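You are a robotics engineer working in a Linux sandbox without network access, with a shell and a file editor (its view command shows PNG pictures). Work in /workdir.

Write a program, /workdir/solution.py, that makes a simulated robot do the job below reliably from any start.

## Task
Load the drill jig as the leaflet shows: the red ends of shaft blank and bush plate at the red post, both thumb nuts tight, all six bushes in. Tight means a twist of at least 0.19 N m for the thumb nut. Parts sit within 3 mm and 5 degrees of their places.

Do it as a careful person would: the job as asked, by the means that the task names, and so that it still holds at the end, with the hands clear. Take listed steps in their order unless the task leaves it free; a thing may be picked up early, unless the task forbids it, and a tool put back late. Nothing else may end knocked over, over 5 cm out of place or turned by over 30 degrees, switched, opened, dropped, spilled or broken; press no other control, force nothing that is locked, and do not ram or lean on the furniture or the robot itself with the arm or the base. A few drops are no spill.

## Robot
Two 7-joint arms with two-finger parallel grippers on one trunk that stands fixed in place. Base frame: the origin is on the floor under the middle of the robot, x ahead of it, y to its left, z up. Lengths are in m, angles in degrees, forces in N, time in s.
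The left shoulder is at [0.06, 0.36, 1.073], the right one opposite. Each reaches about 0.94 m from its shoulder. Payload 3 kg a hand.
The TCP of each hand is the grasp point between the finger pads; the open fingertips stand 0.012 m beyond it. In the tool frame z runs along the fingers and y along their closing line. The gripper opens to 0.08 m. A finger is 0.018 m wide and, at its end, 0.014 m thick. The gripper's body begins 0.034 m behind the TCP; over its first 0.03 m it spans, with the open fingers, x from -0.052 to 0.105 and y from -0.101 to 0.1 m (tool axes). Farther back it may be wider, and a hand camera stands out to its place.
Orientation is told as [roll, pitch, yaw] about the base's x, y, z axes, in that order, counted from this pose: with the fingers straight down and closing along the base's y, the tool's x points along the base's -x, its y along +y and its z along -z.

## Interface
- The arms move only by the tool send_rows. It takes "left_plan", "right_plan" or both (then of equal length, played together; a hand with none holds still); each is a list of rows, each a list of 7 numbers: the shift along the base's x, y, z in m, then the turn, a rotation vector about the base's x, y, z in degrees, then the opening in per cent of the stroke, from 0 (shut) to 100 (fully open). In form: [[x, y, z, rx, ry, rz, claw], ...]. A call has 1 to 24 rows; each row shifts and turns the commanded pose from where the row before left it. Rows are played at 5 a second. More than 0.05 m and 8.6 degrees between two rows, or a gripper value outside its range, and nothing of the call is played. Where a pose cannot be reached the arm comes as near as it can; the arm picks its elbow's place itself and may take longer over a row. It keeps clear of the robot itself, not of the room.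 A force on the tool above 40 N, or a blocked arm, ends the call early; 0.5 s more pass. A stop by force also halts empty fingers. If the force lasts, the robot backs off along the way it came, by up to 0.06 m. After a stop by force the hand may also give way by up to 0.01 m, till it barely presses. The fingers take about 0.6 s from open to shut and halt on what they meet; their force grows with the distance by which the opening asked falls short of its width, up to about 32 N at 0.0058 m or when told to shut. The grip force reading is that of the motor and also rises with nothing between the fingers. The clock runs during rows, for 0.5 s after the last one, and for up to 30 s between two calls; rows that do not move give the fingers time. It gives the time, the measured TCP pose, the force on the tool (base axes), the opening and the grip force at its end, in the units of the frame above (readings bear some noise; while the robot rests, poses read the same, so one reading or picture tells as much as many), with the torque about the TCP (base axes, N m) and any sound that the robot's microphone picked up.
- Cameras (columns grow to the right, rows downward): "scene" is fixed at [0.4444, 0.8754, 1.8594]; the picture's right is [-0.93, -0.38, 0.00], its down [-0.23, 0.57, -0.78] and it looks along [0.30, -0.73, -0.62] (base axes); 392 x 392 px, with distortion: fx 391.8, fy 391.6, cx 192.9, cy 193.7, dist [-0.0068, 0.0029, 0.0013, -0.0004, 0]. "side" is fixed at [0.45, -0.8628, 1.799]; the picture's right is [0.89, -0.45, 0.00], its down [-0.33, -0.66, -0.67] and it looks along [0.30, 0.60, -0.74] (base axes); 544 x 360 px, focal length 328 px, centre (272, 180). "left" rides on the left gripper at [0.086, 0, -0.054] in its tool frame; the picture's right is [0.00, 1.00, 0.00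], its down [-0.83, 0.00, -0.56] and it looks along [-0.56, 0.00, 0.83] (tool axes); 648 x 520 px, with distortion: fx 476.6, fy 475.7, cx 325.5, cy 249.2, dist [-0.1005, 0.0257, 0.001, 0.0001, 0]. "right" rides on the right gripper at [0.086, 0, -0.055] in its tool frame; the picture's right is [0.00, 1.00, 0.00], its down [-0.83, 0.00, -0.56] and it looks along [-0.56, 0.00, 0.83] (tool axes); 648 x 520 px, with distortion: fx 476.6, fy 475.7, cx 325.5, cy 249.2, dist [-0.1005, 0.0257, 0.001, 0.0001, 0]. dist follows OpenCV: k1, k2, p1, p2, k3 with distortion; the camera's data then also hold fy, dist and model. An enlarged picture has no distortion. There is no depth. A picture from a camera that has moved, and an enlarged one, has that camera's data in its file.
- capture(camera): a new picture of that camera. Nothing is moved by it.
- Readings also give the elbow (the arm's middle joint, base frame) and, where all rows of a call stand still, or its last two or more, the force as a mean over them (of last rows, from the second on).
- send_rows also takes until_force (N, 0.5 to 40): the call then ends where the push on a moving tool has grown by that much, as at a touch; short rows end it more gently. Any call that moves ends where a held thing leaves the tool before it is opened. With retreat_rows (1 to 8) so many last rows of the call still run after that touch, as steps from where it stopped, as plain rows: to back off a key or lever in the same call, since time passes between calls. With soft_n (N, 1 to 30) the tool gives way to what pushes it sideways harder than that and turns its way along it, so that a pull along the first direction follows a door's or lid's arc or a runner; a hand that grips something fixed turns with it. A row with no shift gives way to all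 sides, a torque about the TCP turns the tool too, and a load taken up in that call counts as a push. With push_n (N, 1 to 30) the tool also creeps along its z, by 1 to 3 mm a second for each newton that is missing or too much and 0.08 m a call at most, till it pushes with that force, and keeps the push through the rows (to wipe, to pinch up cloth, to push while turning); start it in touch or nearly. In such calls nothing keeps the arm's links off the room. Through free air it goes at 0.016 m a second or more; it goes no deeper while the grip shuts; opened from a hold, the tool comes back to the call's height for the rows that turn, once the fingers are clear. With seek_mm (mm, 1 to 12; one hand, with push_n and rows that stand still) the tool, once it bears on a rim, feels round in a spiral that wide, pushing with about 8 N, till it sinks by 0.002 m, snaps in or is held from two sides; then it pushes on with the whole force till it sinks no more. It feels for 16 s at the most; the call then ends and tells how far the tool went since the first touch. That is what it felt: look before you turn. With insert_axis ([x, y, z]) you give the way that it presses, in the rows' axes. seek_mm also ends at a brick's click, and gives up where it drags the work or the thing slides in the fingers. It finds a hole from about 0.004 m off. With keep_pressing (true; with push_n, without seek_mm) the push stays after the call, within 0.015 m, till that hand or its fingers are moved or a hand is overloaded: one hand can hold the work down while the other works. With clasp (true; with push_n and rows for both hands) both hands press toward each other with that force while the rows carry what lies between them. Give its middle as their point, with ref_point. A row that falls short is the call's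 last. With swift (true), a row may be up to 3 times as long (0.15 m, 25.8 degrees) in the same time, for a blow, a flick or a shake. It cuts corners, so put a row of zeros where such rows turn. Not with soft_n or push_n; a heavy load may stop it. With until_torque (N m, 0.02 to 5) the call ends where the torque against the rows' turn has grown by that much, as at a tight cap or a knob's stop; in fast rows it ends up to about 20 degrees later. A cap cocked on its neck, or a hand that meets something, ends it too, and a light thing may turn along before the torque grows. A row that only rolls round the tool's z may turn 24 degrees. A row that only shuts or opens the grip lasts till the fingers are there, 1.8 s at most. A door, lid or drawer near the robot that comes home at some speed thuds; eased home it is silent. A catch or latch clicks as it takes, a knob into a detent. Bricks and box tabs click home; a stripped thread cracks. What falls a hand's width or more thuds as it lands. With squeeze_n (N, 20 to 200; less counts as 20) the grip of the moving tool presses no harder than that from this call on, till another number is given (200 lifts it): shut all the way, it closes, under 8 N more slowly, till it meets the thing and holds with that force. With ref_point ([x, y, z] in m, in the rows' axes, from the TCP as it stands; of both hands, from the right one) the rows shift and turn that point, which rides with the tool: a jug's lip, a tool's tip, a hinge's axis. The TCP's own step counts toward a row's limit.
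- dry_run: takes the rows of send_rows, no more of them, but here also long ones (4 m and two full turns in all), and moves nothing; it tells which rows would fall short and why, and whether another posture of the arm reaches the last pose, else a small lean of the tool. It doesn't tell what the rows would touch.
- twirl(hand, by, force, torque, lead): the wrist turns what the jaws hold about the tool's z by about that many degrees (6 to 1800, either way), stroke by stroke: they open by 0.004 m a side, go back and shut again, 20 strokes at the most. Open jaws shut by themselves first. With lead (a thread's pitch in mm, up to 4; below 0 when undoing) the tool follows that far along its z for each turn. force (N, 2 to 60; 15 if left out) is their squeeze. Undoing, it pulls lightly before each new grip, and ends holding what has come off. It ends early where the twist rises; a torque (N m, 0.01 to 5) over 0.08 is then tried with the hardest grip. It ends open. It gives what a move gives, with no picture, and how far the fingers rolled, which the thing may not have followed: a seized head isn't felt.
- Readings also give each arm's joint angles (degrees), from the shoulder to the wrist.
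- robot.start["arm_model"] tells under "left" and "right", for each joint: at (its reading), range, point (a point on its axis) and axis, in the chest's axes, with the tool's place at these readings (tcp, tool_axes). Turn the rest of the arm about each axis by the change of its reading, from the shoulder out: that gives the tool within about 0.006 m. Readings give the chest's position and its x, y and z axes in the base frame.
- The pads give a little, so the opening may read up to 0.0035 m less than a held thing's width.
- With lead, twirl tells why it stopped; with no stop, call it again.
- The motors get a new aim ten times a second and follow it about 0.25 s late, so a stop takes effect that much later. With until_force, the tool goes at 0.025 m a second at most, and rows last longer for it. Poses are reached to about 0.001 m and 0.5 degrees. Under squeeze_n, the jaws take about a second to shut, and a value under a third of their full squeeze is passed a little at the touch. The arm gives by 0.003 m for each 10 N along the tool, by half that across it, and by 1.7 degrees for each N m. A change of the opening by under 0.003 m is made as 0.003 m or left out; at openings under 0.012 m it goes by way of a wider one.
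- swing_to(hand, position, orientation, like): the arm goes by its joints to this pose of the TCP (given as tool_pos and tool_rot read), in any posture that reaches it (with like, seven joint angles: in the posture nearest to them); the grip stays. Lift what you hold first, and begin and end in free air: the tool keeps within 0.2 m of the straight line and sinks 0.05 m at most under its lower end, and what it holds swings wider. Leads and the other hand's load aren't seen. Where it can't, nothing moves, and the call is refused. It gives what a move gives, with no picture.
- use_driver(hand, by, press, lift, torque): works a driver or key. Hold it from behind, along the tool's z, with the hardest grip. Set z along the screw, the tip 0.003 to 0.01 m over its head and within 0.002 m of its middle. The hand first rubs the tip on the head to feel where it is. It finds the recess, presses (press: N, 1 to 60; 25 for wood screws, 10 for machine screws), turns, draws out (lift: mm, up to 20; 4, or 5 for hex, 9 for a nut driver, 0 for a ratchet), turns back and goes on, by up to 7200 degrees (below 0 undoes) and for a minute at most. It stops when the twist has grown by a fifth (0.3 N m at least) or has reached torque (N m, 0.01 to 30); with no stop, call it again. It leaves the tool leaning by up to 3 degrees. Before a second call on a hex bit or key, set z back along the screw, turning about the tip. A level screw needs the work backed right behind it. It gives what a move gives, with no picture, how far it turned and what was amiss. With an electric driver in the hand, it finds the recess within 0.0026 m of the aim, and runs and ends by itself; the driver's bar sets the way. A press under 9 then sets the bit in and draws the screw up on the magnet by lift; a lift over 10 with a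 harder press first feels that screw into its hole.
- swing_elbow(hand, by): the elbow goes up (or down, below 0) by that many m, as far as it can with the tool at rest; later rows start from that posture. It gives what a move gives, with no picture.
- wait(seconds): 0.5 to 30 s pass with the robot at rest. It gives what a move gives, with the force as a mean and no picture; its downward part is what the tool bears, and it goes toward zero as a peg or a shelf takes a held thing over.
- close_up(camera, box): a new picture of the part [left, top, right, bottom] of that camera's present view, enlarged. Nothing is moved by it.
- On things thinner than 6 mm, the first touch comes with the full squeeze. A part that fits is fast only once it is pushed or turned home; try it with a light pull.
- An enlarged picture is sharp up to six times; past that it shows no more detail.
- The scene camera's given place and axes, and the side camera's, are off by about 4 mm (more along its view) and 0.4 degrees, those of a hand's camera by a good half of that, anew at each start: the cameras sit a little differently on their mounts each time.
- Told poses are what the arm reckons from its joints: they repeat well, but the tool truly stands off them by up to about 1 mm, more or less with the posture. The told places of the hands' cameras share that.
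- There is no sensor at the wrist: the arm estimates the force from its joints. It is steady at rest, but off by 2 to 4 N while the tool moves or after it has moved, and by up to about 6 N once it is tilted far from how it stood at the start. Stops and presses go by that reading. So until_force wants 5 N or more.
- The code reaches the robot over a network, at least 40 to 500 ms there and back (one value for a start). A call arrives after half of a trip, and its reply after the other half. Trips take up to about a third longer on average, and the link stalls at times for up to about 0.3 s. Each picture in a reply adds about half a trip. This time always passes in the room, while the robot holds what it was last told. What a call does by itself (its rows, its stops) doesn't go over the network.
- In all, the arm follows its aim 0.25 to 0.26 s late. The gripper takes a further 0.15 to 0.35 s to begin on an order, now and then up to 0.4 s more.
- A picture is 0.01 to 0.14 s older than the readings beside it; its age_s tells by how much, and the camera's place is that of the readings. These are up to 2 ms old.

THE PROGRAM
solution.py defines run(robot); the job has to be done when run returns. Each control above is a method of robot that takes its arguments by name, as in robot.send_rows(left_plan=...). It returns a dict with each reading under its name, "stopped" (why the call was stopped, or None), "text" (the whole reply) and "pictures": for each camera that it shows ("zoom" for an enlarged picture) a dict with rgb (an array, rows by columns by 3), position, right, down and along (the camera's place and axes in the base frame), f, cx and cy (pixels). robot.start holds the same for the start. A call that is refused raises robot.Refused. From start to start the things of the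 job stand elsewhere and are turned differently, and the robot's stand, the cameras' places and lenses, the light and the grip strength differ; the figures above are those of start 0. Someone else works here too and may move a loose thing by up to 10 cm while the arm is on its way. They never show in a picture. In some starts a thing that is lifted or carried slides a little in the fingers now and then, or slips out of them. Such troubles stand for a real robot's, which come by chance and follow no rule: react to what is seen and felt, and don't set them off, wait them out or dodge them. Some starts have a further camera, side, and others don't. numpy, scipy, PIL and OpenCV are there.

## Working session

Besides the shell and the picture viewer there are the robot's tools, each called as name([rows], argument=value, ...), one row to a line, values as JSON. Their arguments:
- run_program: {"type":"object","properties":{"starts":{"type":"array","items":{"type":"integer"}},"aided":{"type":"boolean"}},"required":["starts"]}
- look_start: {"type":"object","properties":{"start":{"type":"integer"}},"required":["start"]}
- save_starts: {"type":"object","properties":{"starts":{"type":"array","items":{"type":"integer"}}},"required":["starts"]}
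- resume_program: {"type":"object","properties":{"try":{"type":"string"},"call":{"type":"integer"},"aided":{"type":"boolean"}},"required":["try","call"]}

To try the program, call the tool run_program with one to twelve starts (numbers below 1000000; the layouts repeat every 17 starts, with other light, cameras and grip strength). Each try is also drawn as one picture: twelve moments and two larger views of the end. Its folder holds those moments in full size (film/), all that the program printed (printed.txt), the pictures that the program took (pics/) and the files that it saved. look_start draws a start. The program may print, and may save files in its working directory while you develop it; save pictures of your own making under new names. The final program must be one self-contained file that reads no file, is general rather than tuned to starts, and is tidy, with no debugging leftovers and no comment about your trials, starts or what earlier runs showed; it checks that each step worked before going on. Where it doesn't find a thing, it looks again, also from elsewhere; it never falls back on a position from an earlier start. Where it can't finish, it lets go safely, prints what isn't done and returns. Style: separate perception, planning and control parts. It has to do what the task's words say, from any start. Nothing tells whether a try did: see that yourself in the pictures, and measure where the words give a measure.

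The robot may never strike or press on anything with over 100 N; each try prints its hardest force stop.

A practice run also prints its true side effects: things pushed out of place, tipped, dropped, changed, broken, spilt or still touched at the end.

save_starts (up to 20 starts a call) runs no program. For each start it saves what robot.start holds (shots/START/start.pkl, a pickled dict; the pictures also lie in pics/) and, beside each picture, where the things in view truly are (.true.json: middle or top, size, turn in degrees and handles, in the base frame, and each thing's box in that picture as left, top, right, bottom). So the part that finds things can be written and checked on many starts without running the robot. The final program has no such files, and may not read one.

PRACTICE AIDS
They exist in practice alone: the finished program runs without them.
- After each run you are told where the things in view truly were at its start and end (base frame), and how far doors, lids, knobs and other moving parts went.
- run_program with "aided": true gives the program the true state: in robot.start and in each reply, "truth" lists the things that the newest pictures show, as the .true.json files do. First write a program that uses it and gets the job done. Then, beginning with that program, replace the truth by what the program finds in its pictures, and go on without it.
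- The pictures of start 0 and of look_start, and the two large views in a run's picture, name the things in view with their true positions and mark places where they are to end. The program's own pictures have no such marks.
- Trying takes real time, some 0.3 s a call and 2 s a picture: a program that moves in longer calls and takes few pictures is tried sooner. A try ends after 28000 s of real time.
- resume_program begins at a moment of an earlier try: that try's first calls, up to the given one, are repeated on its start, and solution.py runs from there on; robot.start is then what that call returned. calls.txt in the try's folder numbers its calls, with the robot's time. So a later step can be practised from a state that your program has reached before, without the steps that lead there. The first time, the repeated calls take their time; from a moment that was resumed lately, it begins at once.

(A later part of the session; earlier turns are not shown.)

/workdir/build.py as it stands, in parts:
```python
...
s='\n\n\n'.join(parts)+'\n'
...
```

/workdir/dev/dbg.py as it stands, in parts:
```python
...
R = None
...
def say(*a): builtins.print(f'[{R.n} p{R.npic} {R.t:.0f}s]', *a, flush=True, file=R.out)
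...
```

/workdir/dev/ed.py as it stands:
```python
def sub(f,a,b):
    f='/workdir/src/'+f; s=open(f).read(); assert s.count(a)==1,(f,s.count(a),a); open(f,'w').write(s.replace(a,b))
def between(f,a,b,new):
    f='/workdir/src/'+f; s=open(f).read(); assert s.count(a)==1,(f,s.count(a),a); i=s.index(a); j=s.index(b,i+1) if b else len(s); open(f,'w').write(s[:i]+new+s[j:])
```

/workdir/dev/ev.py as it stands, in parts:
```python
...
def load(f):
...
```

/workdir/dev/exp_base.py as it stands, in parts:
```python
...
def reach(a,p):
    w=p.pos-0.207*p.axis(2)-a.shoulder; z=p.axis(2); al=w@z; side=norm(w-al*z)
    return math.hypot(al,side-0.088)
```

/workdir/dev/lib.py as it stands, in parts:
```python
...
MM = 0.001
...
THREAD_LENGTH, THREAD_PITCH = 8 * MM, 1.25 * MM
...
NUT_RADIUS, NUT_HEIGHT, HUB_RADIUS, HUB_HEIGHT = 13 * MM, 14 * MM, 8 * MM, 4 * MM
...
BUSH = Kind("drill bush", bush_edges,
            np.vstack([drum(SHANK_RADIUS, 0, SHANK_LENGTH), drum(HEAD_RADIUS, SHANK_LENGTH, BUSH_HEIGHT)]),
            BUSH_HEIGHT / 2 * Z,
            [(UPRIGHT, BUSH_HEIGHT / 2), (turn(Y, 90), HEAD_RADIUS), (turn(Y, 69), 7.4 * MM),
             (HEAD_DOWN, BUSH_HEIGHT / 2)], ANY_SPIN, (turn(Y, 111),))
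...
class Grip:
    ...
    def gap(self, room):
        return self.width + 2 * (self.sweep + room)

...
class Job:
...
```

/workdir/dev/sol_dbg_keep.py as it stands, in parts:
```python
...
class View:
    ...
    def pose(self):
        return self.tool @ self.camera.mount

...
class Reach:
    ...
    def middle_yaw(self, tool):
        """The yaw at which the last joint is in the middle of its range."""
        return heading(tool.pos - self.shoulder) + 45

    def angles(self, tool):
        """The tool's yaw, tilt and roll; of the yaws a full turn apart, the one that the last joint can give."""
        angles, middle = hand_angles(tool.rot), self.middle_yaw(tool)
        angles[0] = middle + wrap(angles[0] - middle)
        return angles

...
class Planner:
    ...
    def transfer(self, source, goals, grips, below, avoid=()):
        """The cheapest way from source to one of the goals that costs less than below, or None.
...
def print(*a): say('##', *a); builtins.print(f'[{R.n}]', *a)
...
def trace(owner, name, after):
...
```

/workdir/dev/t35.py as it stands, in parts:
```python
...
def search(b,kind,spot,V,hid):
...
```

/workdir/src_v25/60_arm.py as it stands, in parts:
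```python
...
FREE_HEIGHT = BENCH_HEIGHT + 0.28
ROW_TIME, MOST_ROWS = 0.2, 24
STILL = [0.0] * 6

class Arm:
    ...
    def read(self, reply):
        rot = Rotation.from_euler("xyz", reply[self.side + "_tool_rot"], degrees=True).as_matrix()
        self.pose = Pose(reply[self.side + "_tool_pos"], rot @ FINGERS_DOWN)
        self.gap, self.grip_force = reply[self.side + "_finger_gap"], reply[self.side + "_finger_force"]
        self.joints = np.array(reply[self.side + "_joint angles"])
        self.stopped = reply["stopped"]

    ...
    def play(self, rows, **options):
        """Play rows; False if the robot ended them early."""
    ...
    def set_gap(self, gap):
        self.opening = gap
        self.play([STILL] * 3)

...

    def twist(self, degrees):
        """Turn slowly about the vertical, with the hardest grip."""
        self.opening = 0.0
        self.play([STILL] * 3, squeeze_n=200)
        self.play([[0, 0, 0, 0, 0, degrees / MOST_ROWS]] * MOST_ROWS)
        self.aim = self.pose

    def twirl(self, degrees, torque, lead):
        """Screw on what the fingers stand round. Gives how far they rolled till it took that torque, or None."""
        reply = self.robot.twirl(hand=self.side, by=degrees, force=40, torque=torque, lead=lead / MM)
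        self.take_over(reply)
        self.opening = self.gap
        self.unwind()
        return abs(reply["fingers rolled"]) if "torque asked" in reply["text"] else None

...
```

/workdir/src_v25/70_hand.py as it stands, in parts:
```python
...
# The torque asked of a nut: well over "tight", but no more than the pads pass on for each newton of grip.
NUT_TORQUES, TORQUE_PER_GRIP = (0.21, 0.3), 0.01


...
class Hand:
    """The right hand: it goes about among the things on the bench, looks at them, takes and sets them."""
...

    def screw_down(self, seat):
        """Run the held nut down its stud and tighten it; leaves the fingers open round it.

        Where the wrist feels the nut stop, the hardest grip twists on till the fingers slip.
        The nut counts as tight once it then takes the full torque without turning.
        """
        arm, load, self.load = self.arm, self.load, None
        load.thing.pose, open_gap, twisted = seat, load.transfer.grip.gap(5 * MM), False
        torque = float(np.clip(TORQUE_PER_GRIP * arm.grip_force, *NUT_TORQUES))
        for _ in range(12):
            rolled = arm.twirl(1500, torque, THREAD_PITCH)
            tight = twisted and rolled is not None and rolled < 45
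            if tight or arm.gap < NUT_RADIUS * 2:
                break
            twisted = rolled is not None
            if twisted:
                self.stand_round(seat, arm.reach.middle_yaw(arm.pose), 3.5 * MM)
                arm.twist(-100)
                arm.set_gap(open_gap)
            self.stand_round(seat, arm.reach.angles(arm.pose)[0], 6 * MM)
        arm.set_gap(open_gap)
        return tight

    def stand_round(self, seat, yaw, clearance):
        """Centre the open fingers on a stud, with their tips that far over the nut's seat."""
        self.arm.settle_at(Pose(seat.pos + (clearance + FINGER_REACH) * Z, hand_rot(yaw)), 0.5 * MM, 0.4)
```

```bash
cd /workdir/dev && cat > e1.py <<'EOF'
from ed import sub, between
sub('60_arm.py', '''    def twist(self, degrees):
        """Turn slowly about the vertical, with the hardest grip."""
        self.opening = 0.0
        self.play([STILL] * 3, squeeze_n=200)
        self.play([[0, 0, 0, 0, 0, degrees / MOST_ROWS]] * MOST_ROWS)
        self.aim = self.pose
''', '''    def twist(self, degrees, rows):
        """Turn about the vertical in that many rows, with the hardest grip."""
        self.opening = 0.0
        self.play([STILL] * 3, squeeze_n=200)
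        self.play([[0, 0, 0, 0, 0, degrees / rows]] * rows, swift=rows < MOST_ROWS)
        self.aim = self.pose
''')
sub('70_hand.py', '''NUT_TORQUES, TORQUE_PER_GRIP = (0.21, 0.3), 0.01
''', '''NUT_TORQUES, TORQUE_PER_GRIP = (0.2, 0.3), 0.0085
# The last twists of a nut: the degrees of a stroke, and the grip in newtons that would do with a single brisk one.
NUT_STROKE, AMPLE_GRIP = 96, 63.0
''')
between('70_hand.py', '    def screw_down(self, seat):', '    def stand_round(', '''    def screw_down(self, seat):
        """Run the held nut down its stud and tighten it; leaves the fingers open round it.

        Where the wrist feels the nut stop, the hardest grip twists it on.
        The nut counts as tight once it then takes the full torque without turning.
        """
        arm, load, self.load = self.arm, self.load, None
        load.thing.pose, open_gap, twisted = seat, load.transfer.grip.gap(5 * MM), False
        strength = arm.grip_force
        torque = float(np.clip(TORQUE_PER_GRIP * strength, *NUT_TORQUES))
        for _ in range(12):
            rolled = arm.twirl(1500, torque, THREAD_PITCH)
            tight = twisted and rolled is not None and rolled < 45
            if tight or arm.gap < NUT_RADIUS * 2:
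                break
            if rolled is not None:
                self.tighten(seat, open_gap, 1 if twisted else math.ceil((AMPLE_GRIP / strength) ** 2))
                twisted = True
            self.stand_round(seat, arm.reach.angles(arm.pose)[0], 6 * MM)
        arm.set_gap(open_gap)
        return tight

    def tighten(self, seat, open_gap, brisk_strokes):
        """Twist a nut till the fingers slip on it, stroke by stroke; the last one is slow."""
        arm = self.arm
        for rows in [4] * brisk_strokes + [MOST_ROWS]:
            self.stand_round(seat, arm.reach.middle_yaw(arm.pose) + NUT_STROKE / 2, 3.5 * MM)
            arm.twist(-NUT_STROKE, rows)
            arm.set_gap(open_gap)

''')
EOF
cat ed.py; python3 e1.py; sed -n '/def screw_down/,$p' ../src/70_hand.py
cat > nut.py <<'EOF'
_sr = Hand.stand_round
def sr(s, seat, yaw, c):
    d = R.close_up(camera='right', box=[200, 200, 448, 400])
    y = [t['yaw'] for t in d.get('truth', []) if t['name'] == 'thumb nut' and abs(t['centre'][1] - seat.pos[1]) < .01]
    say('NUTYAW', y, 'j7 %.0f' % s.arm.joints[-1], 'off', (s.arm.pose.pos - seat.pos) * 1000)
    return _sr(s, seat, yaw, c)
Hand.stand_round = sr
_ds = Job.do_step
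Job.do_step = lambda s, step: None if step.kind is BUSH else _ds(s, step)
EOF
cd .. && python3 build.py dev/dbg.py dev/nut.py && python3 -c "import ast;ast.parse(open('solution.py').read())" && grep -h "grip" runs/0*/trace.txt 2>/dev/null | head -0; for d in runs/02[0-8]_start*; do [ -f $d/trace.txt ] && echo -n "$(basename $d | cut -c10-):$(grep -m1 -o "'torque': [0-9.]\{3,5\}" $d/trace.txt | cut -c11-) "; done
```

```text
def sub(f,a,b):
    f='/workdir/src/'+f; s=open(f).read(); assert s.count(a)==1,(f,s.count(a),a); open(f,'w').write(s.replace(a,b))
def between(f,a,b,new):
    f='/workdir/src/'+f; s=open(f).read(); assert s.count(a)==1,(f,s.count(a),a); i=s.index(a); j=s.index(b,i+1) if b else len(s); open(f,'w').write(s[:i]+new+s[j:])
    def screw_down(self, seat):
        """Run the held nut down its stud and tighten it; leaves the fingers open round it.

        Where the wrist feels the nut stop, the hardest grip twists it on.
        The nut counts as tight once it then takes the full torque without turning.
        """
        arm, load, self.load = self.arm, self.load, None
        load.thing.pose, open_gap, twisted = seat, load.transfer.grip.gap(5 * MM), False
        strength = arm.grip_force
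        torque = float(np.clip(TORQUE_PER_GRIP * strength, *NUT_TORQUES))
        for _ in range(12):
            rolled = arm.twirl(1500, torque, THREAD_PITCH)
            tight = twisted and rolled is not None and rolled < 45
            if tight or arm.gap < NUT_RADIUS * 2:
                break
            if rolled is not None:
                self.tighten(seat, open_gap, 1 if twisted else math.ceil((AMPLE_GRIP / strength) ** 2))
                twisted = True
            self.stand_round(seat, arm.reach.angles(arm.pose)[0], 6 * MM)
        arm.set_gap(open_gap)
        return tight

    def tighten(self, seat, open_gap, brisk_strokes):
        """Twist a nut till the fingers slip on it, stroke by stroke; the last one is slow."""
        arm = self.arm
        for rows in [4] * brisk_strokes + [MOST_ROWS]:
            self.stand_round(seat, arm.reach.middle_yaw(arm.pose) + NUT_STROKE / 2, 3.5 * MM)
            arm.twist(-NUT_STROKE, rows)
            arm.set_gap(open_gap)

    def stand_round(self, seat, yaw, clearance):
        """Centre the open fingers on a stud, with their tips that far over the nut's seat."""
        self.arm.settle_at(Pose(seat.pos + (clearance + FINGER_REACH) * Z, hand_rot(yaw)), 0.5 * MM, 0.4)


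1:0.3 10:0.3 11: 12:0.3 13: 14:0.3 15:0.3 16:0.3 3:0.3 4: 5:0.3 9:0.3 34: 36: 39: 40: 41: 43: 34:0.3 36:0.3 39:0.3 40:0.3 41:0.3 43:0.3 35:0.3 37:0.284 38:0.249 42:0.3 45:0.3 46:0.276 47:0.3 49:0.3 44:0.3 48:0.3 50:0.3 51:0.24 41:0.233 48:0.3 50:0.3 51:0.24 37:0.287 44:0.3 45:0.3 48:0.3 58: 59:0.227 60:0.3 61:0.3 62:0.3 63: 64:0.297 65:0.3 66:0.3 67: 68:0.21 72:0.227 
```

run_program(starts=[68,59,65,51,72,60], aided=true)

```text
start 68: the program ran to its end; ended at 1213 s after 410 calls; force stops 0; side effects: none; picture: runs/034_start68/film.png
truly, at the start (base frame, m): vee block middle [0.543, -0.488, 0.815], turned -9.0 degrees; vee block middle [0.632, -0.508, 0.815], turned -13.0 degrees; shaft blank middle [0.474, -0.23, 0.819], turned 90.0 degrees; bush plate middle [0.541, -0.266, 0.806], turned -85.0 degrees; drill bush middle [0.534, 0.01, 0.815], turned -90.0 degrees; drill bush middle [0.489, -0.054, 0.81], turned 127.0 degrees; drill bush middle [0.609, 0.091, 0.81], turned 49.0 degrees; drill bush middle [0.57, -0.026, 0.815], turned -90.0 degrees; drill bush middle [0.662, -0.018, 0.81], turned 115.0 degrees; drill bush middle [0.697, -0.103, 0.81], turned 103.0 degrees; thumb nut middle [0.444, -0.014, 0.807], turned 17.0 degrees; thumb nut middle [0.467, -0.471, 0.807], turned -99.0 degrees; blue plug middle [0.521, 0.121, 0.806], turned -180.0 degrees; yellow plug middle [0.55, 0.126, 0.806], turned -180.0 degrees; red plug middle [0.494, 0.126, 0.806], turned 0.0 degrees; green plug middle [0.463, 0.121, 0.806], turned -180.0 degrees
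truly, at the end (base frame, m): vee block middle [0.622, -0.168, 0.825], turned -90.0 degrees; vee block middle [0.622, -0.284, 0.825], turned 90.0 degrees; shaft blank middle [0.622, -0.229, 0.838], turned -90.0 degrees; bush plate middle [0.622, -0.23, 0.849], turned -90.0 degrees; drill bush middle [0.534, 0.01, 0.815], turned -90.0 degrees; drill bush middle [0.489, -0.054, 0.81], turned 127.0 degrees; drill bush middle [0.609, 0.091, 0.81], turned 49.0 degrees; drill bush middle [0.57, -0.026, 0.815], turned -90.0 degrees; drill bush middle [0.662, -0.018, 0.81], turned 115.0 degrees; drill bush middle [0.697, -0.103, 0.81], turned 103.0 degrees; thumb nut middle [0.622, -0.096, 0.862], turned -12.0 degrees; thumb nut middle [0.622, -0.364, 0.862], turned -135.0 degrees; reject crate middle [0.82, -0.09, 0.837], turned -90.0 degrees; yellow plug middle [0.55, 0.126, 0.806], turned -180.0 degrees; blue plug middle [0.521, 0.121, 0.806], turned -180.0 degrees; red plug middle [0.494, 0.126, 0.806], turned 0.0 degrees
truly, parts that move: idle roller turns from 0 (shut) to 360 (open) degrees: 0 at the start, 0 to 0 on the way, 0 at the end; power key of the roller stand slides from 0 (shut) to 2 (open) mm: -0 at the start, -0 to -0 on the way, -0 at the end; driven roller turns from 0 (shut) to 360 (open) degrees: 0 at the start, 0 to 0 on the way, 0 at the end
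[410] Not done: 6 x drill bush not in place.

start 59: the program ran to its end; ended at 933 s after 365 calls; force stops 0; side effects: none; picture: runs/034_start59/film.png
truly, at the start (base frame, m): vee block middle [0.487, -0.525, 0.815], turned -9.0 degrees; vee block middle [0.633, -0.508, 0.815], turned 151.0 degrees; shaft blank middle [0.474, -0.28, 0.819], turned 90.0 degrees; bush plate middle [0.548, -0.263, 0.806], turned -90.0 degrees; drill bush middle [0.543, -0.009, 0.81], turned 25.0 degrees; drill bush middle [0.686, -0.058, 0.81], turned -26.0 degrees; drill bush middle [0.632, -0.108, 0.81], turned 8.0 degrees; drill bush middle [0.597, -0.111, 0.81], turned 140.0 degrees; drill bush middle [0.643, -0.024, 0.81], turned 168.0 degrees; drill bush middle [0.669, -0.097, 0.81], turned -38.0 degrees; thumb nut middle [0.474, -0.021, 0.807], turned 136.0 degrees; thumb nut middle [0.492, -0.463, 0.807], turned -87.0 degrees; green plug middle [0.463, 0.071, 0.806], turned -180.0 degrees; red plug middle [0.494, 0.076, 0.806], turned 0.0 degrees; blue plug middle [0.521, 0.071, 0.806], turned -180.0 degrees; yellow plug middle [0.55, 0.076, 0.806], turned -180.0 degrees
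truly, at the end (base frame, m): vee block middle [0.622, -0.218, 0.825], turned -90.0 degrees; vee block middle [0.622, -0.334, 0.825], turned 90.0 degrees; shaft blank middle [0.622, -0.279, 0.838], turned -90.0 degrees; bush plate middle [0.622, -0.28, 0.849], turned -90.0 degrees; drill bush middle [0.543, -0.009, 0.81], turned 25.0 degrees; drill bush middle [0.686, -0.058, 0.81], turned -26.0 degrees; drill bush middle [0.632, -0.108, 0.81], turned 8.0 degrees; drill bush middle [0.597, -0.111, 0.81], turned 140.0 degrees; drill bush middle [0.643, -0.024, 0.81], turned 168.0 degrees; drill bush middle [0.669, -0.097, 0.81], turned -38.0 degrees; thumb nut middle [0.622, -0.146, 0.862], turned 107.0 degrees; thumb nut middle [0.622, -0.414, 0.862], turned -117.0 degrees; reject crate middle [0.82, -0.14, 0.837], turned -90.0 degrees; yellow plug middle [0.55, 0.076, 0.806], turned -180.0 degrees; blue plug middle [0.521, 0.071, 0.806], turned -180.0 degrees; red plug middle [0.494, 0.076, 0.806], turned 0.0 degrees
truly, parts that move: power key of the roller stand slides from 0 (shut) to 2 (open) mm: -0 at the start, -0 to -0 on the way, -0 at the end; idle roller turns from 0 (shut) to 360 (open) degrees: 0 at the start, 0 to 0 on the way, 0 at the end; driven roller turns from 0 (shut) to 360 (open) degrees: 0 at the start, 0 to 0 on the way, 0 at the end; digital scale tare button slides from 0 (shut) to 2 (open) mm: -0 at the start, -0 to -0 on the way, -0 at the end
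[365] Not done: 6 x drill bush not in place.

start 65: the program ran to its end; ended at 1337 s after 457 calls; force stops 0; side effects: none; picture: runs/034_start65/film.png
truly, at the start (base frame, m): vee block middle [0.54, -0.52, 0.815], turned -83.0 degrees; vee block middle [0.682, -0.546, 0.815], turned 143.0 degrees; shaft blank middle [0.474, -0.28, 0.819], turned 90.0 degrees; bush plate middle [0.538, -0.28, 0.806], turned -89.0 degrees; drill bush middle [0.577, 0.017, 0.81], turned 141.0 degrees; drill bush middle [0.532, -0.115, 0.808], turned -177.0 degrees; drill bush middle [0.452, -0.001, 0.81], turned 65.0 degrees; drill bush middle [0.622, -0.106, 0.808], turned 179.0 degrees; drill bush middle [0.661, -0.017, 0.81], turned 109.0 degrees; drill bush middle [0.658, 0.028, 0.81], turned 35.0 degrees; thumb nut middle [0.472, -0.069, 0.807], turned 42.0 degrees; thumb nut middle [0.476, -0.448, 0.807], turned -67.0 degrees; green plug middle [0.463, 0.071, 0.806], turned 180.0 degrees; red plug middle [0.494, 0.076, 0.806], turned 0.0 degrees; blue plug middle [0.521, 0.071, 0.806], turned 180.0 degrees; yellow plug middle [0.55, 0.076, 0.806], turned 180.0 degrees
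truly, at the end (base frame, m): vee block middle [0.622, -0.334, 0.825], turned -90.0 degrees; vee block middle [0.622, -0.218, 0.825], turned 90.0 degrees; shaft blank middle [0.622, -0.281, 0.838], turned -90.0 degrees; bush plate middle [0.622, -0.28, 0.849], turned -90.0 degrees; drill bush middle [0.577, 0.017, 0.81], turned 141.0 degrees; drill bush middle [0.489, -0.585, 0.808], turned 21.0 degrees; drill bush middle [0.452, -0.001, 0.81], turned 65.0 degrees; drill bush middle [0.596, -0.581, 0.808], turned 2.0 degrees; drill bush middle [0.661, -0.017, 0.81], turned 109.0 degrees; drill bush middle [0.658, 0.028, 0.81], turned 35.0 degrees; thumb nut middle [0.622, -0.146, 0.862], turned 15.0 degrees; thumb nut middle [0.622, -0.414, 0.862], turned -98.0 degrees; reject crate middle [0.82, -0.14, 0.837], turned -90.0 degrees; yellow plug middle [0.55, 0.076, 0.806], turned 180.0 degrees; blue plug middle [0.521, 0.071, 0.806], turned 180.0 degrees; red plug middle [0.494, 0.076, 0.806], turned 0.0 degrees
truly, parts that move: idle roller turns from 0 (shut) to 360 (open) degrees: 0 at the start, 0 to 0 on the way, 0 at the end; power key of the roller stand slides from 0 (shut) to 2 (open) mm: -0 at the start, -0 to -0 on the way, -0 at the end; driven roller turns from 0 (shut) to 360 (open) degrees: 0 at the start, 0 to 0 on the way, 0 at the end; right bench drawer slides from 0 (shut) to 340 (open) mm: 0 at the start, 0 to 0 on the way, 0 at the end
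[84] Setback: the drill bush slipped out of the fingers.
[218] Setback: the shaft blank slipped out of the fingers.
[378] Setback: the thumb nut slipped out of the fingers.
[457] Not done: 6 x drill bush not in place.

start 51: the program ran to its end; ended at 1441 s after 499 calls; force stops 0; side effects: none; picture: runs/034_start51/film.png
truly, at the start (base frame, m): vee block middle [0.543, -0.488, 0.815], turned -9.0 degrees; vee block middle [0.632, -0.508, 0.815], turned -13.0 degrees; shaft blank middle [0.474, -0.23, 0.819], turned 90.0 degrees; bush plate middle [0.541, -0.266, 0.806], turned -85.0 degrees; drill bush middle [0.534, 0.01, 0.815], turned -90.0 degrees; drill bush middle [0.489, -0.054, 0.81], turned 127.0 degrees; drill bush middle [0.609, 0.091, 0.81], turned 49.0 degrees; drill bush middle [0.57, -0.026, 0.815], turned -90.0 degrees; drill bush middle [0.662, -0.018, 0.81], turned 115.0 degrees; drill bush middle [0.697, -0.103, 0.81], turned 103.0 degrees; thumb nut middle [0.444, -0.014, 0.807], turned 17.0 degrees; thumb nut middle [0.467, -0.471, 0.807], turned -99.0 degrees; green plug middle [0.463, 0.121, 0.806], turned -180.0 degrees; red plug middle [0.494, 0.126, 0.806], turned 0.0 degrees; blue plug middle [0.521, 0.121, 0.806], turned -180.0 degrees; yellow plug middle [0.55, 0.126, 0.806], turned -180.0 degrees
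truly, at the end (base frame, m): vee block middle [0.622, -0.284, 0.825], turned 90.0 degrees; vee block middle [0.622, -0.168, 0.825], turned -90.0 degrees; shaft blank middle [0.622, -0.229, 0.838], turned -90.0 degrees; bush plate middle [0.622, -0.23, 0.849], turned -90.0 degrees; drill bush middle [0.534, 0.01, 0.815], turned -90.0 degrees; drill bush middle [0.489, -0.054, 0.81], turned 127.0 degrees; drill bush middle [0.609, 0.091, 0.81], turned 49.0 degrees; drill bush middle [0.57, -0.026, 0.815], turned -90.0 degrees; drill bush middle [0.662, -0.018, 0.81], turned 115.0 degrees; drill bush middle [0.697, -0.103, 0.81], turned 103.0 degrees; thumb nut middle [0.622, -0.096, 0.862], turned -23.0 degrees; thumb nut middle [0.622, -0.364, 0.862], turned -131.0 degrees; reject crate middle [0.82, -0.09, 0.837], turned -90.0 degrees; yellow plug middle [0.55, 0.126, 0.806], turned -180.0 degrees; blue plug middle [0.521, 0.121, 0.806], turned -180.0 degrees; red plug middle [0.494, 0.126, 0.806], turned 0.0 degrees
truly, parts that move: power key of the roller stand slides from 0 (shut) to 2 (open) mm: -0 at the start, -0 to -0 on the way, -0 at the end; idle roller turns from 0 (shut) to 360 (open) degrees: 0 at the start, 0 to 0 on the way, 0 at the end; driven roller turns from 0 (shut) to 360 (open) degrees: 0 at the start, 0 to 0 on the way, 0 at the end
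[83] Setback: the vee block slipped out of the fingers.
[133] Setback: the vee block slipped out of the fingers.
[499] Not done: 6 x drill bush not in place.

start 72: the program ran to its end; ended at 1302 s after 437 calls; force stops 0; side effects: none; picture: runs/034_start72/film.png
truly, at the start (base frame, m): vee block middle [0.746, -0.367, 0.815], turned -52.0 degrees; vee block middle [0.624, -0.418, 0.815], turned -16.0 degrees; shaft blank middle [0.524, -0.23, 0.819], turned 90.0 degrees; bush plate middle [0.566, -0.21, 0.806], turned -88.0 degrees; drill bush middle [0.592, 0.044, 0.808], turned 0.0 degrees; drill bush middle [0.584, -0.026, 0.815], turned -90.0 degrees; drill bush middle [0.738, 0.0, 0.81], turned 12.0 degrees; drill bush middle [0.622, -0.062, 0.807], turned 61.0 degrees; drill bush middle [0.521, -0.002, 0.81], turned 52.0 degrees; drill bush middle [0.679, 0.11, 0.81], turned -44.0 degrees; thumb nut middle [0.504, -0.056, 0.807], turned -77.0 degrees; thumb nut middle [0.57, -0.401, 0.807], turned -113.0 degrees; blue plug middle [0.571, 0.121, 0.806], turned 180.0 degrees; red plug middle [0.544, 0.126, 0.806], turned 0.0 degrees; yellow plug middle [0.6, 0.126, 0.806], turned 180.0 degrees; green plug middle [0.513, 0.121, 0.806], turned 180.0 degrees
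truly, at the end (base frame, m): vee block middle [0.672, -0.168, 0.825], turned -90.0 degrees; vee block middle [0.672, -0.284, 0.825], turned -90.0 degrees; shaft blank middle [0.672, -0.23, 0.838], turned -90.0 degrees; bush plate middle [0.672, -0.23, 0.849], turned -90.0 degrees; drill bush middle [0.592, 0.044, 0.808], turned 0.0 degrees; drill bush middle [0.584, -0.026, 0.815], turned -90.0 degrees; drill bush middle [0.738, 0.0, 0.81], turned 12.0 degrees; drill bush middle [0.622, -0.062, 0.807], turned 61.0 degrees; drill bush middle [0.521, -0.002, 0.81], turned 52.0 degrees; drill bush middle [0.679, 0.11, 0.81], turned -44.0 degrees; thumb nut middle [0.672, -0.096, 0.862], turned -107.0 degrees; thumb nut middle [0.672, -0.364, 0.862], turned -141.0 degrees; reject crate middle [0.87, -0.09, 0.837], turned -90.0 degrees; yellow plug middle [0.6, 0.126, 0.806], turned 180.0 degrees; blue plug middle [0.571, 0.121, 0.806], turned 180.0 degrees; red plug middle [0.544, 0.126, 0.806], turned 0.0 degrees
truly, parts that move: idle roller turns from 0 (shut) to 360 (open) degrees: 0 at the start, 0 to 0 on the way, 0 at the end; power key of the roller stand slides from 0 (shut) to 2 (open) mm: -0 at the start, -0 to -0 on the way, -0 at the end; driven roller turns from 0 (shut) to 360 (open) degrees: 0 at the start, 0 to 0 on the way, 0 at the end
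[437] Not done: 6 x drill bush not in place.

start 60: the program ran to its end; ended at 858 s after 296 calls; force stops 0; side effects: none; picture: runs/034_start60/film.png
truly, at the start (base frame, m): vee block middle [0.434, -0.458, 0.815], turned -174.0 degrees; vee block middle [0.495, -0.473, 0.815], turned -172.0 degrees; shaft blank middle [0.424, -0.28, 0.819], turned 90.0 degrees; bush plate middle [0.498, -0.267, 0.806], turned -87.0 degrees; drill bush middle [0.463, 0.02, 0.81], turned -153.0 degrees; drill bush middle [0.484, -0.076, 0.815], turned -90.0 degrees; drill bush middle [0.647, -0.081, 0.81], turned -69.0 degrees; drill bush middle [0.612, 0.023, 0.81], turned -45.0 degrees; drill bush middle [0.418, -0.058, 0.81], turned 150.0 degrees; drill bush middle [0.634, -0.028, 0.81], turned 66.0 degrees; thumb nut middle [0.414, -0.011, 0.807], turned -49.0 degrees; thumb nut middle [0.387, -0.445, 0.807], turned -3.0 degrees; blue plug middle [0.471, 0.071, 0.806], turned -180.0 degrees; yellow plug middle [0.5, 0.076, 0.806], turned -180.0 degrees; red plug middle [0.444, 0.076, 0.806], turned 0.0 degrees; green plug middle [0.413, 0.071, 0.806], turned -180.0 degrees
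truly, at the end (base frame, m): vee block middle [0.572, -0.218, 0.825], turned -90.0 degrees; vee block middle [0.572, -0.334, 0.825], turned -90.0 degrees; shaft blank middle [0.572, -0.279, 0.838], turned -90.0 degrees; bush plate middle [0.572, -0.28, 0.849], turned -90.0 degrees; drill bush middle [0.463, 0.02, 0.81], turned -153.0 degrees; drill bush middle [0.484, -0.076, 0.815], turned -90.0 degrees; drill bush middle [0.647, -0.081, 0.81], turned -69.0 degrees; drill bush middle [0.612, 0.023, 0.81], turned -45.0 degrees; drill bush middle [0.418, -0.058, 0.81], turned 150.0 degrees; drill bush middle [0.634, -0.028, 0.81], turned 66.0 degrees; thumb nut middle [0.572, -0.146, 0.862], turned -82.0 degrees; thumb nut middle [0.572, -0.414, 0.862], turned -41.0 degrees; reject crate middle [0.77, -0.14, 0.837], turned -90.0 degrees; yellow plug middle [0.5, 0.076, 0.806], turned -180.0 degrees; blue plug middle [0.471, 0.071, 0.806], turned -180.0 degrees; red plug middle [0.444, 0.076, 0.806], turned 0.0 degrees
truly, parts that move: idle roller turns from 0 (shut) to 360 (open) degrees: 0 at the start, 0 to 0 on the way, 0 at the end; power key of the roller stand slides from 0 (shut) to 2 (open) mm: -0 at the start, -0 to -0 on the way, -0 at the end; driven roller turns from 0 (shut) to 360 (open) degrees: 0 at the start, 0 to 0 on the way, 0 at the end; digital scale tare button slides from 0 (shut) to 2 (open) mm: -0 at the start, -0 to -0 on the way, -0 at the end
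[296] Not done: 6 x drill bush not in place.
```

```bash
cd /workdir && for s in 68 59 72 51 65 60; do echo "== $s"; python3 - <<EOF
import re
out=''
for l in open('runs/034_start$s/trace.txt'):
    if 'NUTYAW' in l: out+=re.search(r'NUTYAW \[(.*?)\]',l).group(1).replace('.0','')+' '
    elif '] twirl' in l: out+='\n T%s(%s%s) '%(re.search(r"'torque': ([0-9.]{3,5})",l).group(1),re.search(r'rolled: ([0-9.]+)',l).group(1),'*' if 'asked' in l else '')
    elif 'screw_down' in l: out+=l[l.index('screw'):]
    elif 'send_rows' in l and 'swift' in l: out+=l
print(out)
EOF
done; grep NUTYAW runs/034_start68/trace.txt | head -12
```

```text
== 68

 T0.2(1100.0) -126 
 T0.2(930.0) 31 
 T0.2(146.0*) -123 -128 -130 -131 -132 -132 -132 -133 -134 -134 -134 -134 
 T0.2(670.0) -135 
 T0.2(320.0) -135 
 T0.2(22.0*) screw_down True 

 T0.2(1040.0) 54 
 T0.2(940.0) -157 
 T0.2(249.0*) -3 -5 -7 -9 -9 -10 -10 -11 -11 -12 -12 -12 
 T0.2(16.0*) screw_down True 

== 59

 T0.2(1040.0) -43 
 T0.2(950.0) 85 
 T0.2(173.0*) -107 -111 -111 -112 -114 -115 -117 -117 -117 -117 
 T0.2(2.0*) screw_down True 

 T0.2(1040.0) 175 
 T0.2(940.0) -41 
 T0.2(172.0*) 116 115 114 113 112 110 109 108 108 107 
 T0.2(2.0*) screw_down True 

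== 72

 T0.2(1060.0) -85 
 T0.2(940.0) 54 
 T0.2(179.0*) -121 -131 -132 -133 -134 -136 -136 -137 -137 -138 
 T0.2(61.0*) -138 -140 -140 
 T0.2(64.0*) -140 -141 -141 
 T0.2(1.0*) screw_down True 

 T0.2(1030.0) -26 
 T0.2(940.0) 116 
 T0.2(224.0*) -92 -99 -101 -103 -103 -104 -104 -104 -104 -105 
 T0.2(180.0*) -105 -106 -106 
 T0.2(306.0*) -107 -107 -107 
 T0.2(0.0*) screw_down True 

== 51

 T0.2(1050.0) -68 
 T0.2(950.0) 62 
 T0.2(172.0*) -120 -126 -126 -129 -129 -130 -130 -131 -131 -131 
 T0.2(22.0*) screw_down True 

 T0.207(1060.0) 25 
 T0.207(940.0) 167 
 T0.207(172.0*) -11 -16 -17 -18 -18 -19 -19 -20 -20 
 T0.207(335.0*) -21 -21 -22 
 T0.207(134.0*) -22 -22 -22 
 T0.207(185.0*) -23 -23 -23 
 T0.207(2.0*) screw_down True 

== 65

 T0.3(1090.0) -68 
 T0.3(940.0) 73 
 T0.3(157.0*) -86 -97 -97 -97 -98 
 T0.3(15.0*) screw_down True 

 T0.3(1040.0) 85 
 T0.3(940.0) -133 
 T0.3(172.0*) 23 17 17 16 15 
 T0.3(17.0*) screw_down True 

== 60

 T0.3(1030.0) 43 
 T0.3(920.0) -154 
 T0.3(240.0*) -24 -37 -37 -40 -41 
 T0.3(15.0*) screw_down True 

 T0.3(1040.0) -6 
 T0.3(920.0) 153 
 T0.3(234.0*) -70 -78 -79 -81 -82 
 T0.3(21.0*) screw_down True 

[183 p55 476s] NUTYAW [-126.0] j7 82 off [ 0.4 -0.5 20.7]
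[188 p56 542s] NUTYAW [31.0] j7 82 off [ 0.5 -0.4 14.4]
[194 p57 571s] NUTYAW [-123.0] j7 16 off [ 0.7 -0.7 17.3]
[200 p58 581s] NUTYAW [-128.0] j7 1 off [ 0.3  0.6 15.4]
[206 p59 590s] NUTYAW [-130.0] j7 1 off [ 0.  -0.3 15.3]
[215 p60 603s] NUTYAW [-131.0] j7 2 off [-0.2 -0.4 15.1]
[221 p61 612s] NUTYAW [-132.0] j7 1 off [-0.3  0.  15.2]
[230 p62 624s] NUTYAW [-132.0] j7 1 off [-0.2 -0.4 15.1]
[239 p63 637s] NUTYAW [-132.0] j7 2 off [ 0.3 -0.2 15.2]
[244 p64 645s] NUTYAW [-133.0] j7 0 off [ 0.1 -0.3 14.8]
[253 p65 657s] NUTYAW [-134.0] j7 1 off [ 0.1 -0.5 15.1]
[259 p66 667s] NUTYAW [-134.0] j7 1 off [-0.4 -0.3 14.9]
```

```bash
cd /workdir/dev && cat > e1.py <<'EOF'
from ed import sub, between
between('60_arm.py', '    def twist(self, degrees, rows):', '    def twirl(', '''    def twist(self, degrees):
        """Turn briskly about the vertical, with the hardest grip."""
        self.opening, rows = 0.0, math.ceil(abs(degrees) / BRISK_TURN)
        self.play([STILL] * 3, squeeze_n=200)
        self.play([[0, 0, 0, 0, 0, degrees / rows]] * rows, swift=True)
        self.aim = self.pose

''')
sub('60_arm.py', 'ROW_TIME, MOST_ROWS = 0.2, 24\n', 'ROW_TIME, MOST_ROWS, BRISK_TURN = 0.2, 24, 24\n')
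sub('70_hand.py', '''# The last twists of a nut: the degrees of a stroke, and the grip in newtons that would do with a single brisk one.
NUT_STROKE, AMPLE_GRIP = 96, 63.0
''', '''# A nut is tightened in strokes of so many degrees: a single one with an ample grip, more with a weaker one.
NUT_STROKE, AMPLE_GRIP = 96, 66.0
''')
sub('70_hand.py', '1 if twisted else math.ceil', '2 if twisted else math.ceil')
between('70_hand.py', '    def tighten(self', '    def stand_round(', '''    def tighten(self, seat, open_gap, strokes):
        """Twist a nut that is down, each time till the fingers slip on it."""
        for _ in range(strokes):
            self.stand_round(seat, self.arm.reach.middle_yaw(self.arm.pose) + NUT_STROKE / 2, 3.5 * MM)
            self.arm.twist(-NUT_STROKE)
            self.arm.set_gap(open_gap)

''')
EOF
python3 e1.py && cd .. && python3 build.py && python3 dev/lint.py; wc -l solution.py; cp solution.py dev/plain_v26.py; rm -rf src_v26; cp -r src src_v26; cat src/00_head.py
```

```text
undefined []
unused []
long []
2108 solution.py
"""Load the drill jig: vee blocks, shaft blank, bush plate, thumb nuts, drill bushes.

The right arm does the work and sees with its hand camera; the left arm stands aside.
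The file has four parts: the shapes of the things, perception, planning and control,
followed by the job itself. Lengths are in metres and angles in degrees.
"""

import copy
import math
from contextlib import suppress
from dataclasses import dataclass
from functools import cached_property
from itertools import product

import cv2
import numpy as np
from scipy import ndimage
from scipy.spatial.transform import Rotation

MM = 0.001
X, Y, Z = np.eye(3)


# ======================================================================================
# Geometry
# ======================================================================================

def unit(v):
    v = np.asarray(v, float)
    return v / np.maximum(np.linalg.norm(v, axis=-1, keepdims=True), 1e-12)


def norm(v):
    return float(np.linalg.norm(v))


def turn(axis, degrees):
    return cv2.Rodrigues(np.asarray(axis, float) * math.radians(degrees))[0]


def turn_vector(rot):
    return Rotation.from_matrix(rot).as_rotvec(degrees=True)


def heading(v):
    return np.degrees(np.arctan2(v[..., 1], v[..., 0]))


def angle_between(a, b):
    return math.degrees(math.acos(np.clip(unit(a) @ unit(b), -1, 1)))


def wrap(degrees, period=360.0):
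    return (degrees + period / 2) % period - period / 2


def shortest_turn(a, b):
    """The smallest rotation that takes direction a to direction b."""
    axis = np.cross(a, b)
    return turn(unit(axis) if norm(axis) > 1e-9 else X, angle_between(a, b))


class Pose:
    """A place and an orientation, or a stack of them; the columns of rot are the thing's own axes."""

    def __init__(self, pos, rot=None):
        self.pos = np.array(pos, float)
        self.rot = np.eye(3) if rot is None else np.array(rot, float)

    def __call__(self, points):
        return np.asarray(points, float) @ self.rot.T + self.pos

    def each(self, points):
        """The points as each pose of a stack carries them."""
        return points @ self.rot.transpose(0, 2, 1) + self.pos[:, None]

    def __getitem__(self, index):
        return Pose(self.pos[index], self.rot[index])

    def __matmul__(self, other):
        return Pose(self(other.pos), self.rot @ other.rot)

    def inverse(self):
        return Pose(-self.rot.T @ self.pos, self.rot.T)

    def local(self, points):
        return (np.asarray(points, float) - self.pos) @ self.rot

    def shifted(self, shift):
        return Pose(self.pos + shift, self.rot)

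    def axis(self, index):
        return self.rot[..., index]


def angle_apart(a, b):
    return norm(turn_vector(a.rot @ b.rot.T))


FINGERS_DOWN = np.diag([-1.0, 1.0, -1.0])


def hand_rot(yaw, tilt=0.0, roll=0.0):
    """The tool's axes. Tilt turns about the closing line and, above zero, raises the camera."""
    return turn(Z, yaw) @ turn(Y, tilt) @ turn(X, roll) @ FINGERS_DOWN


def hand_angles(rot):
    return Rotation.from_matrix(rot @ FINGERS_DOWN).as_euler("ZYX", degrees=True)
```

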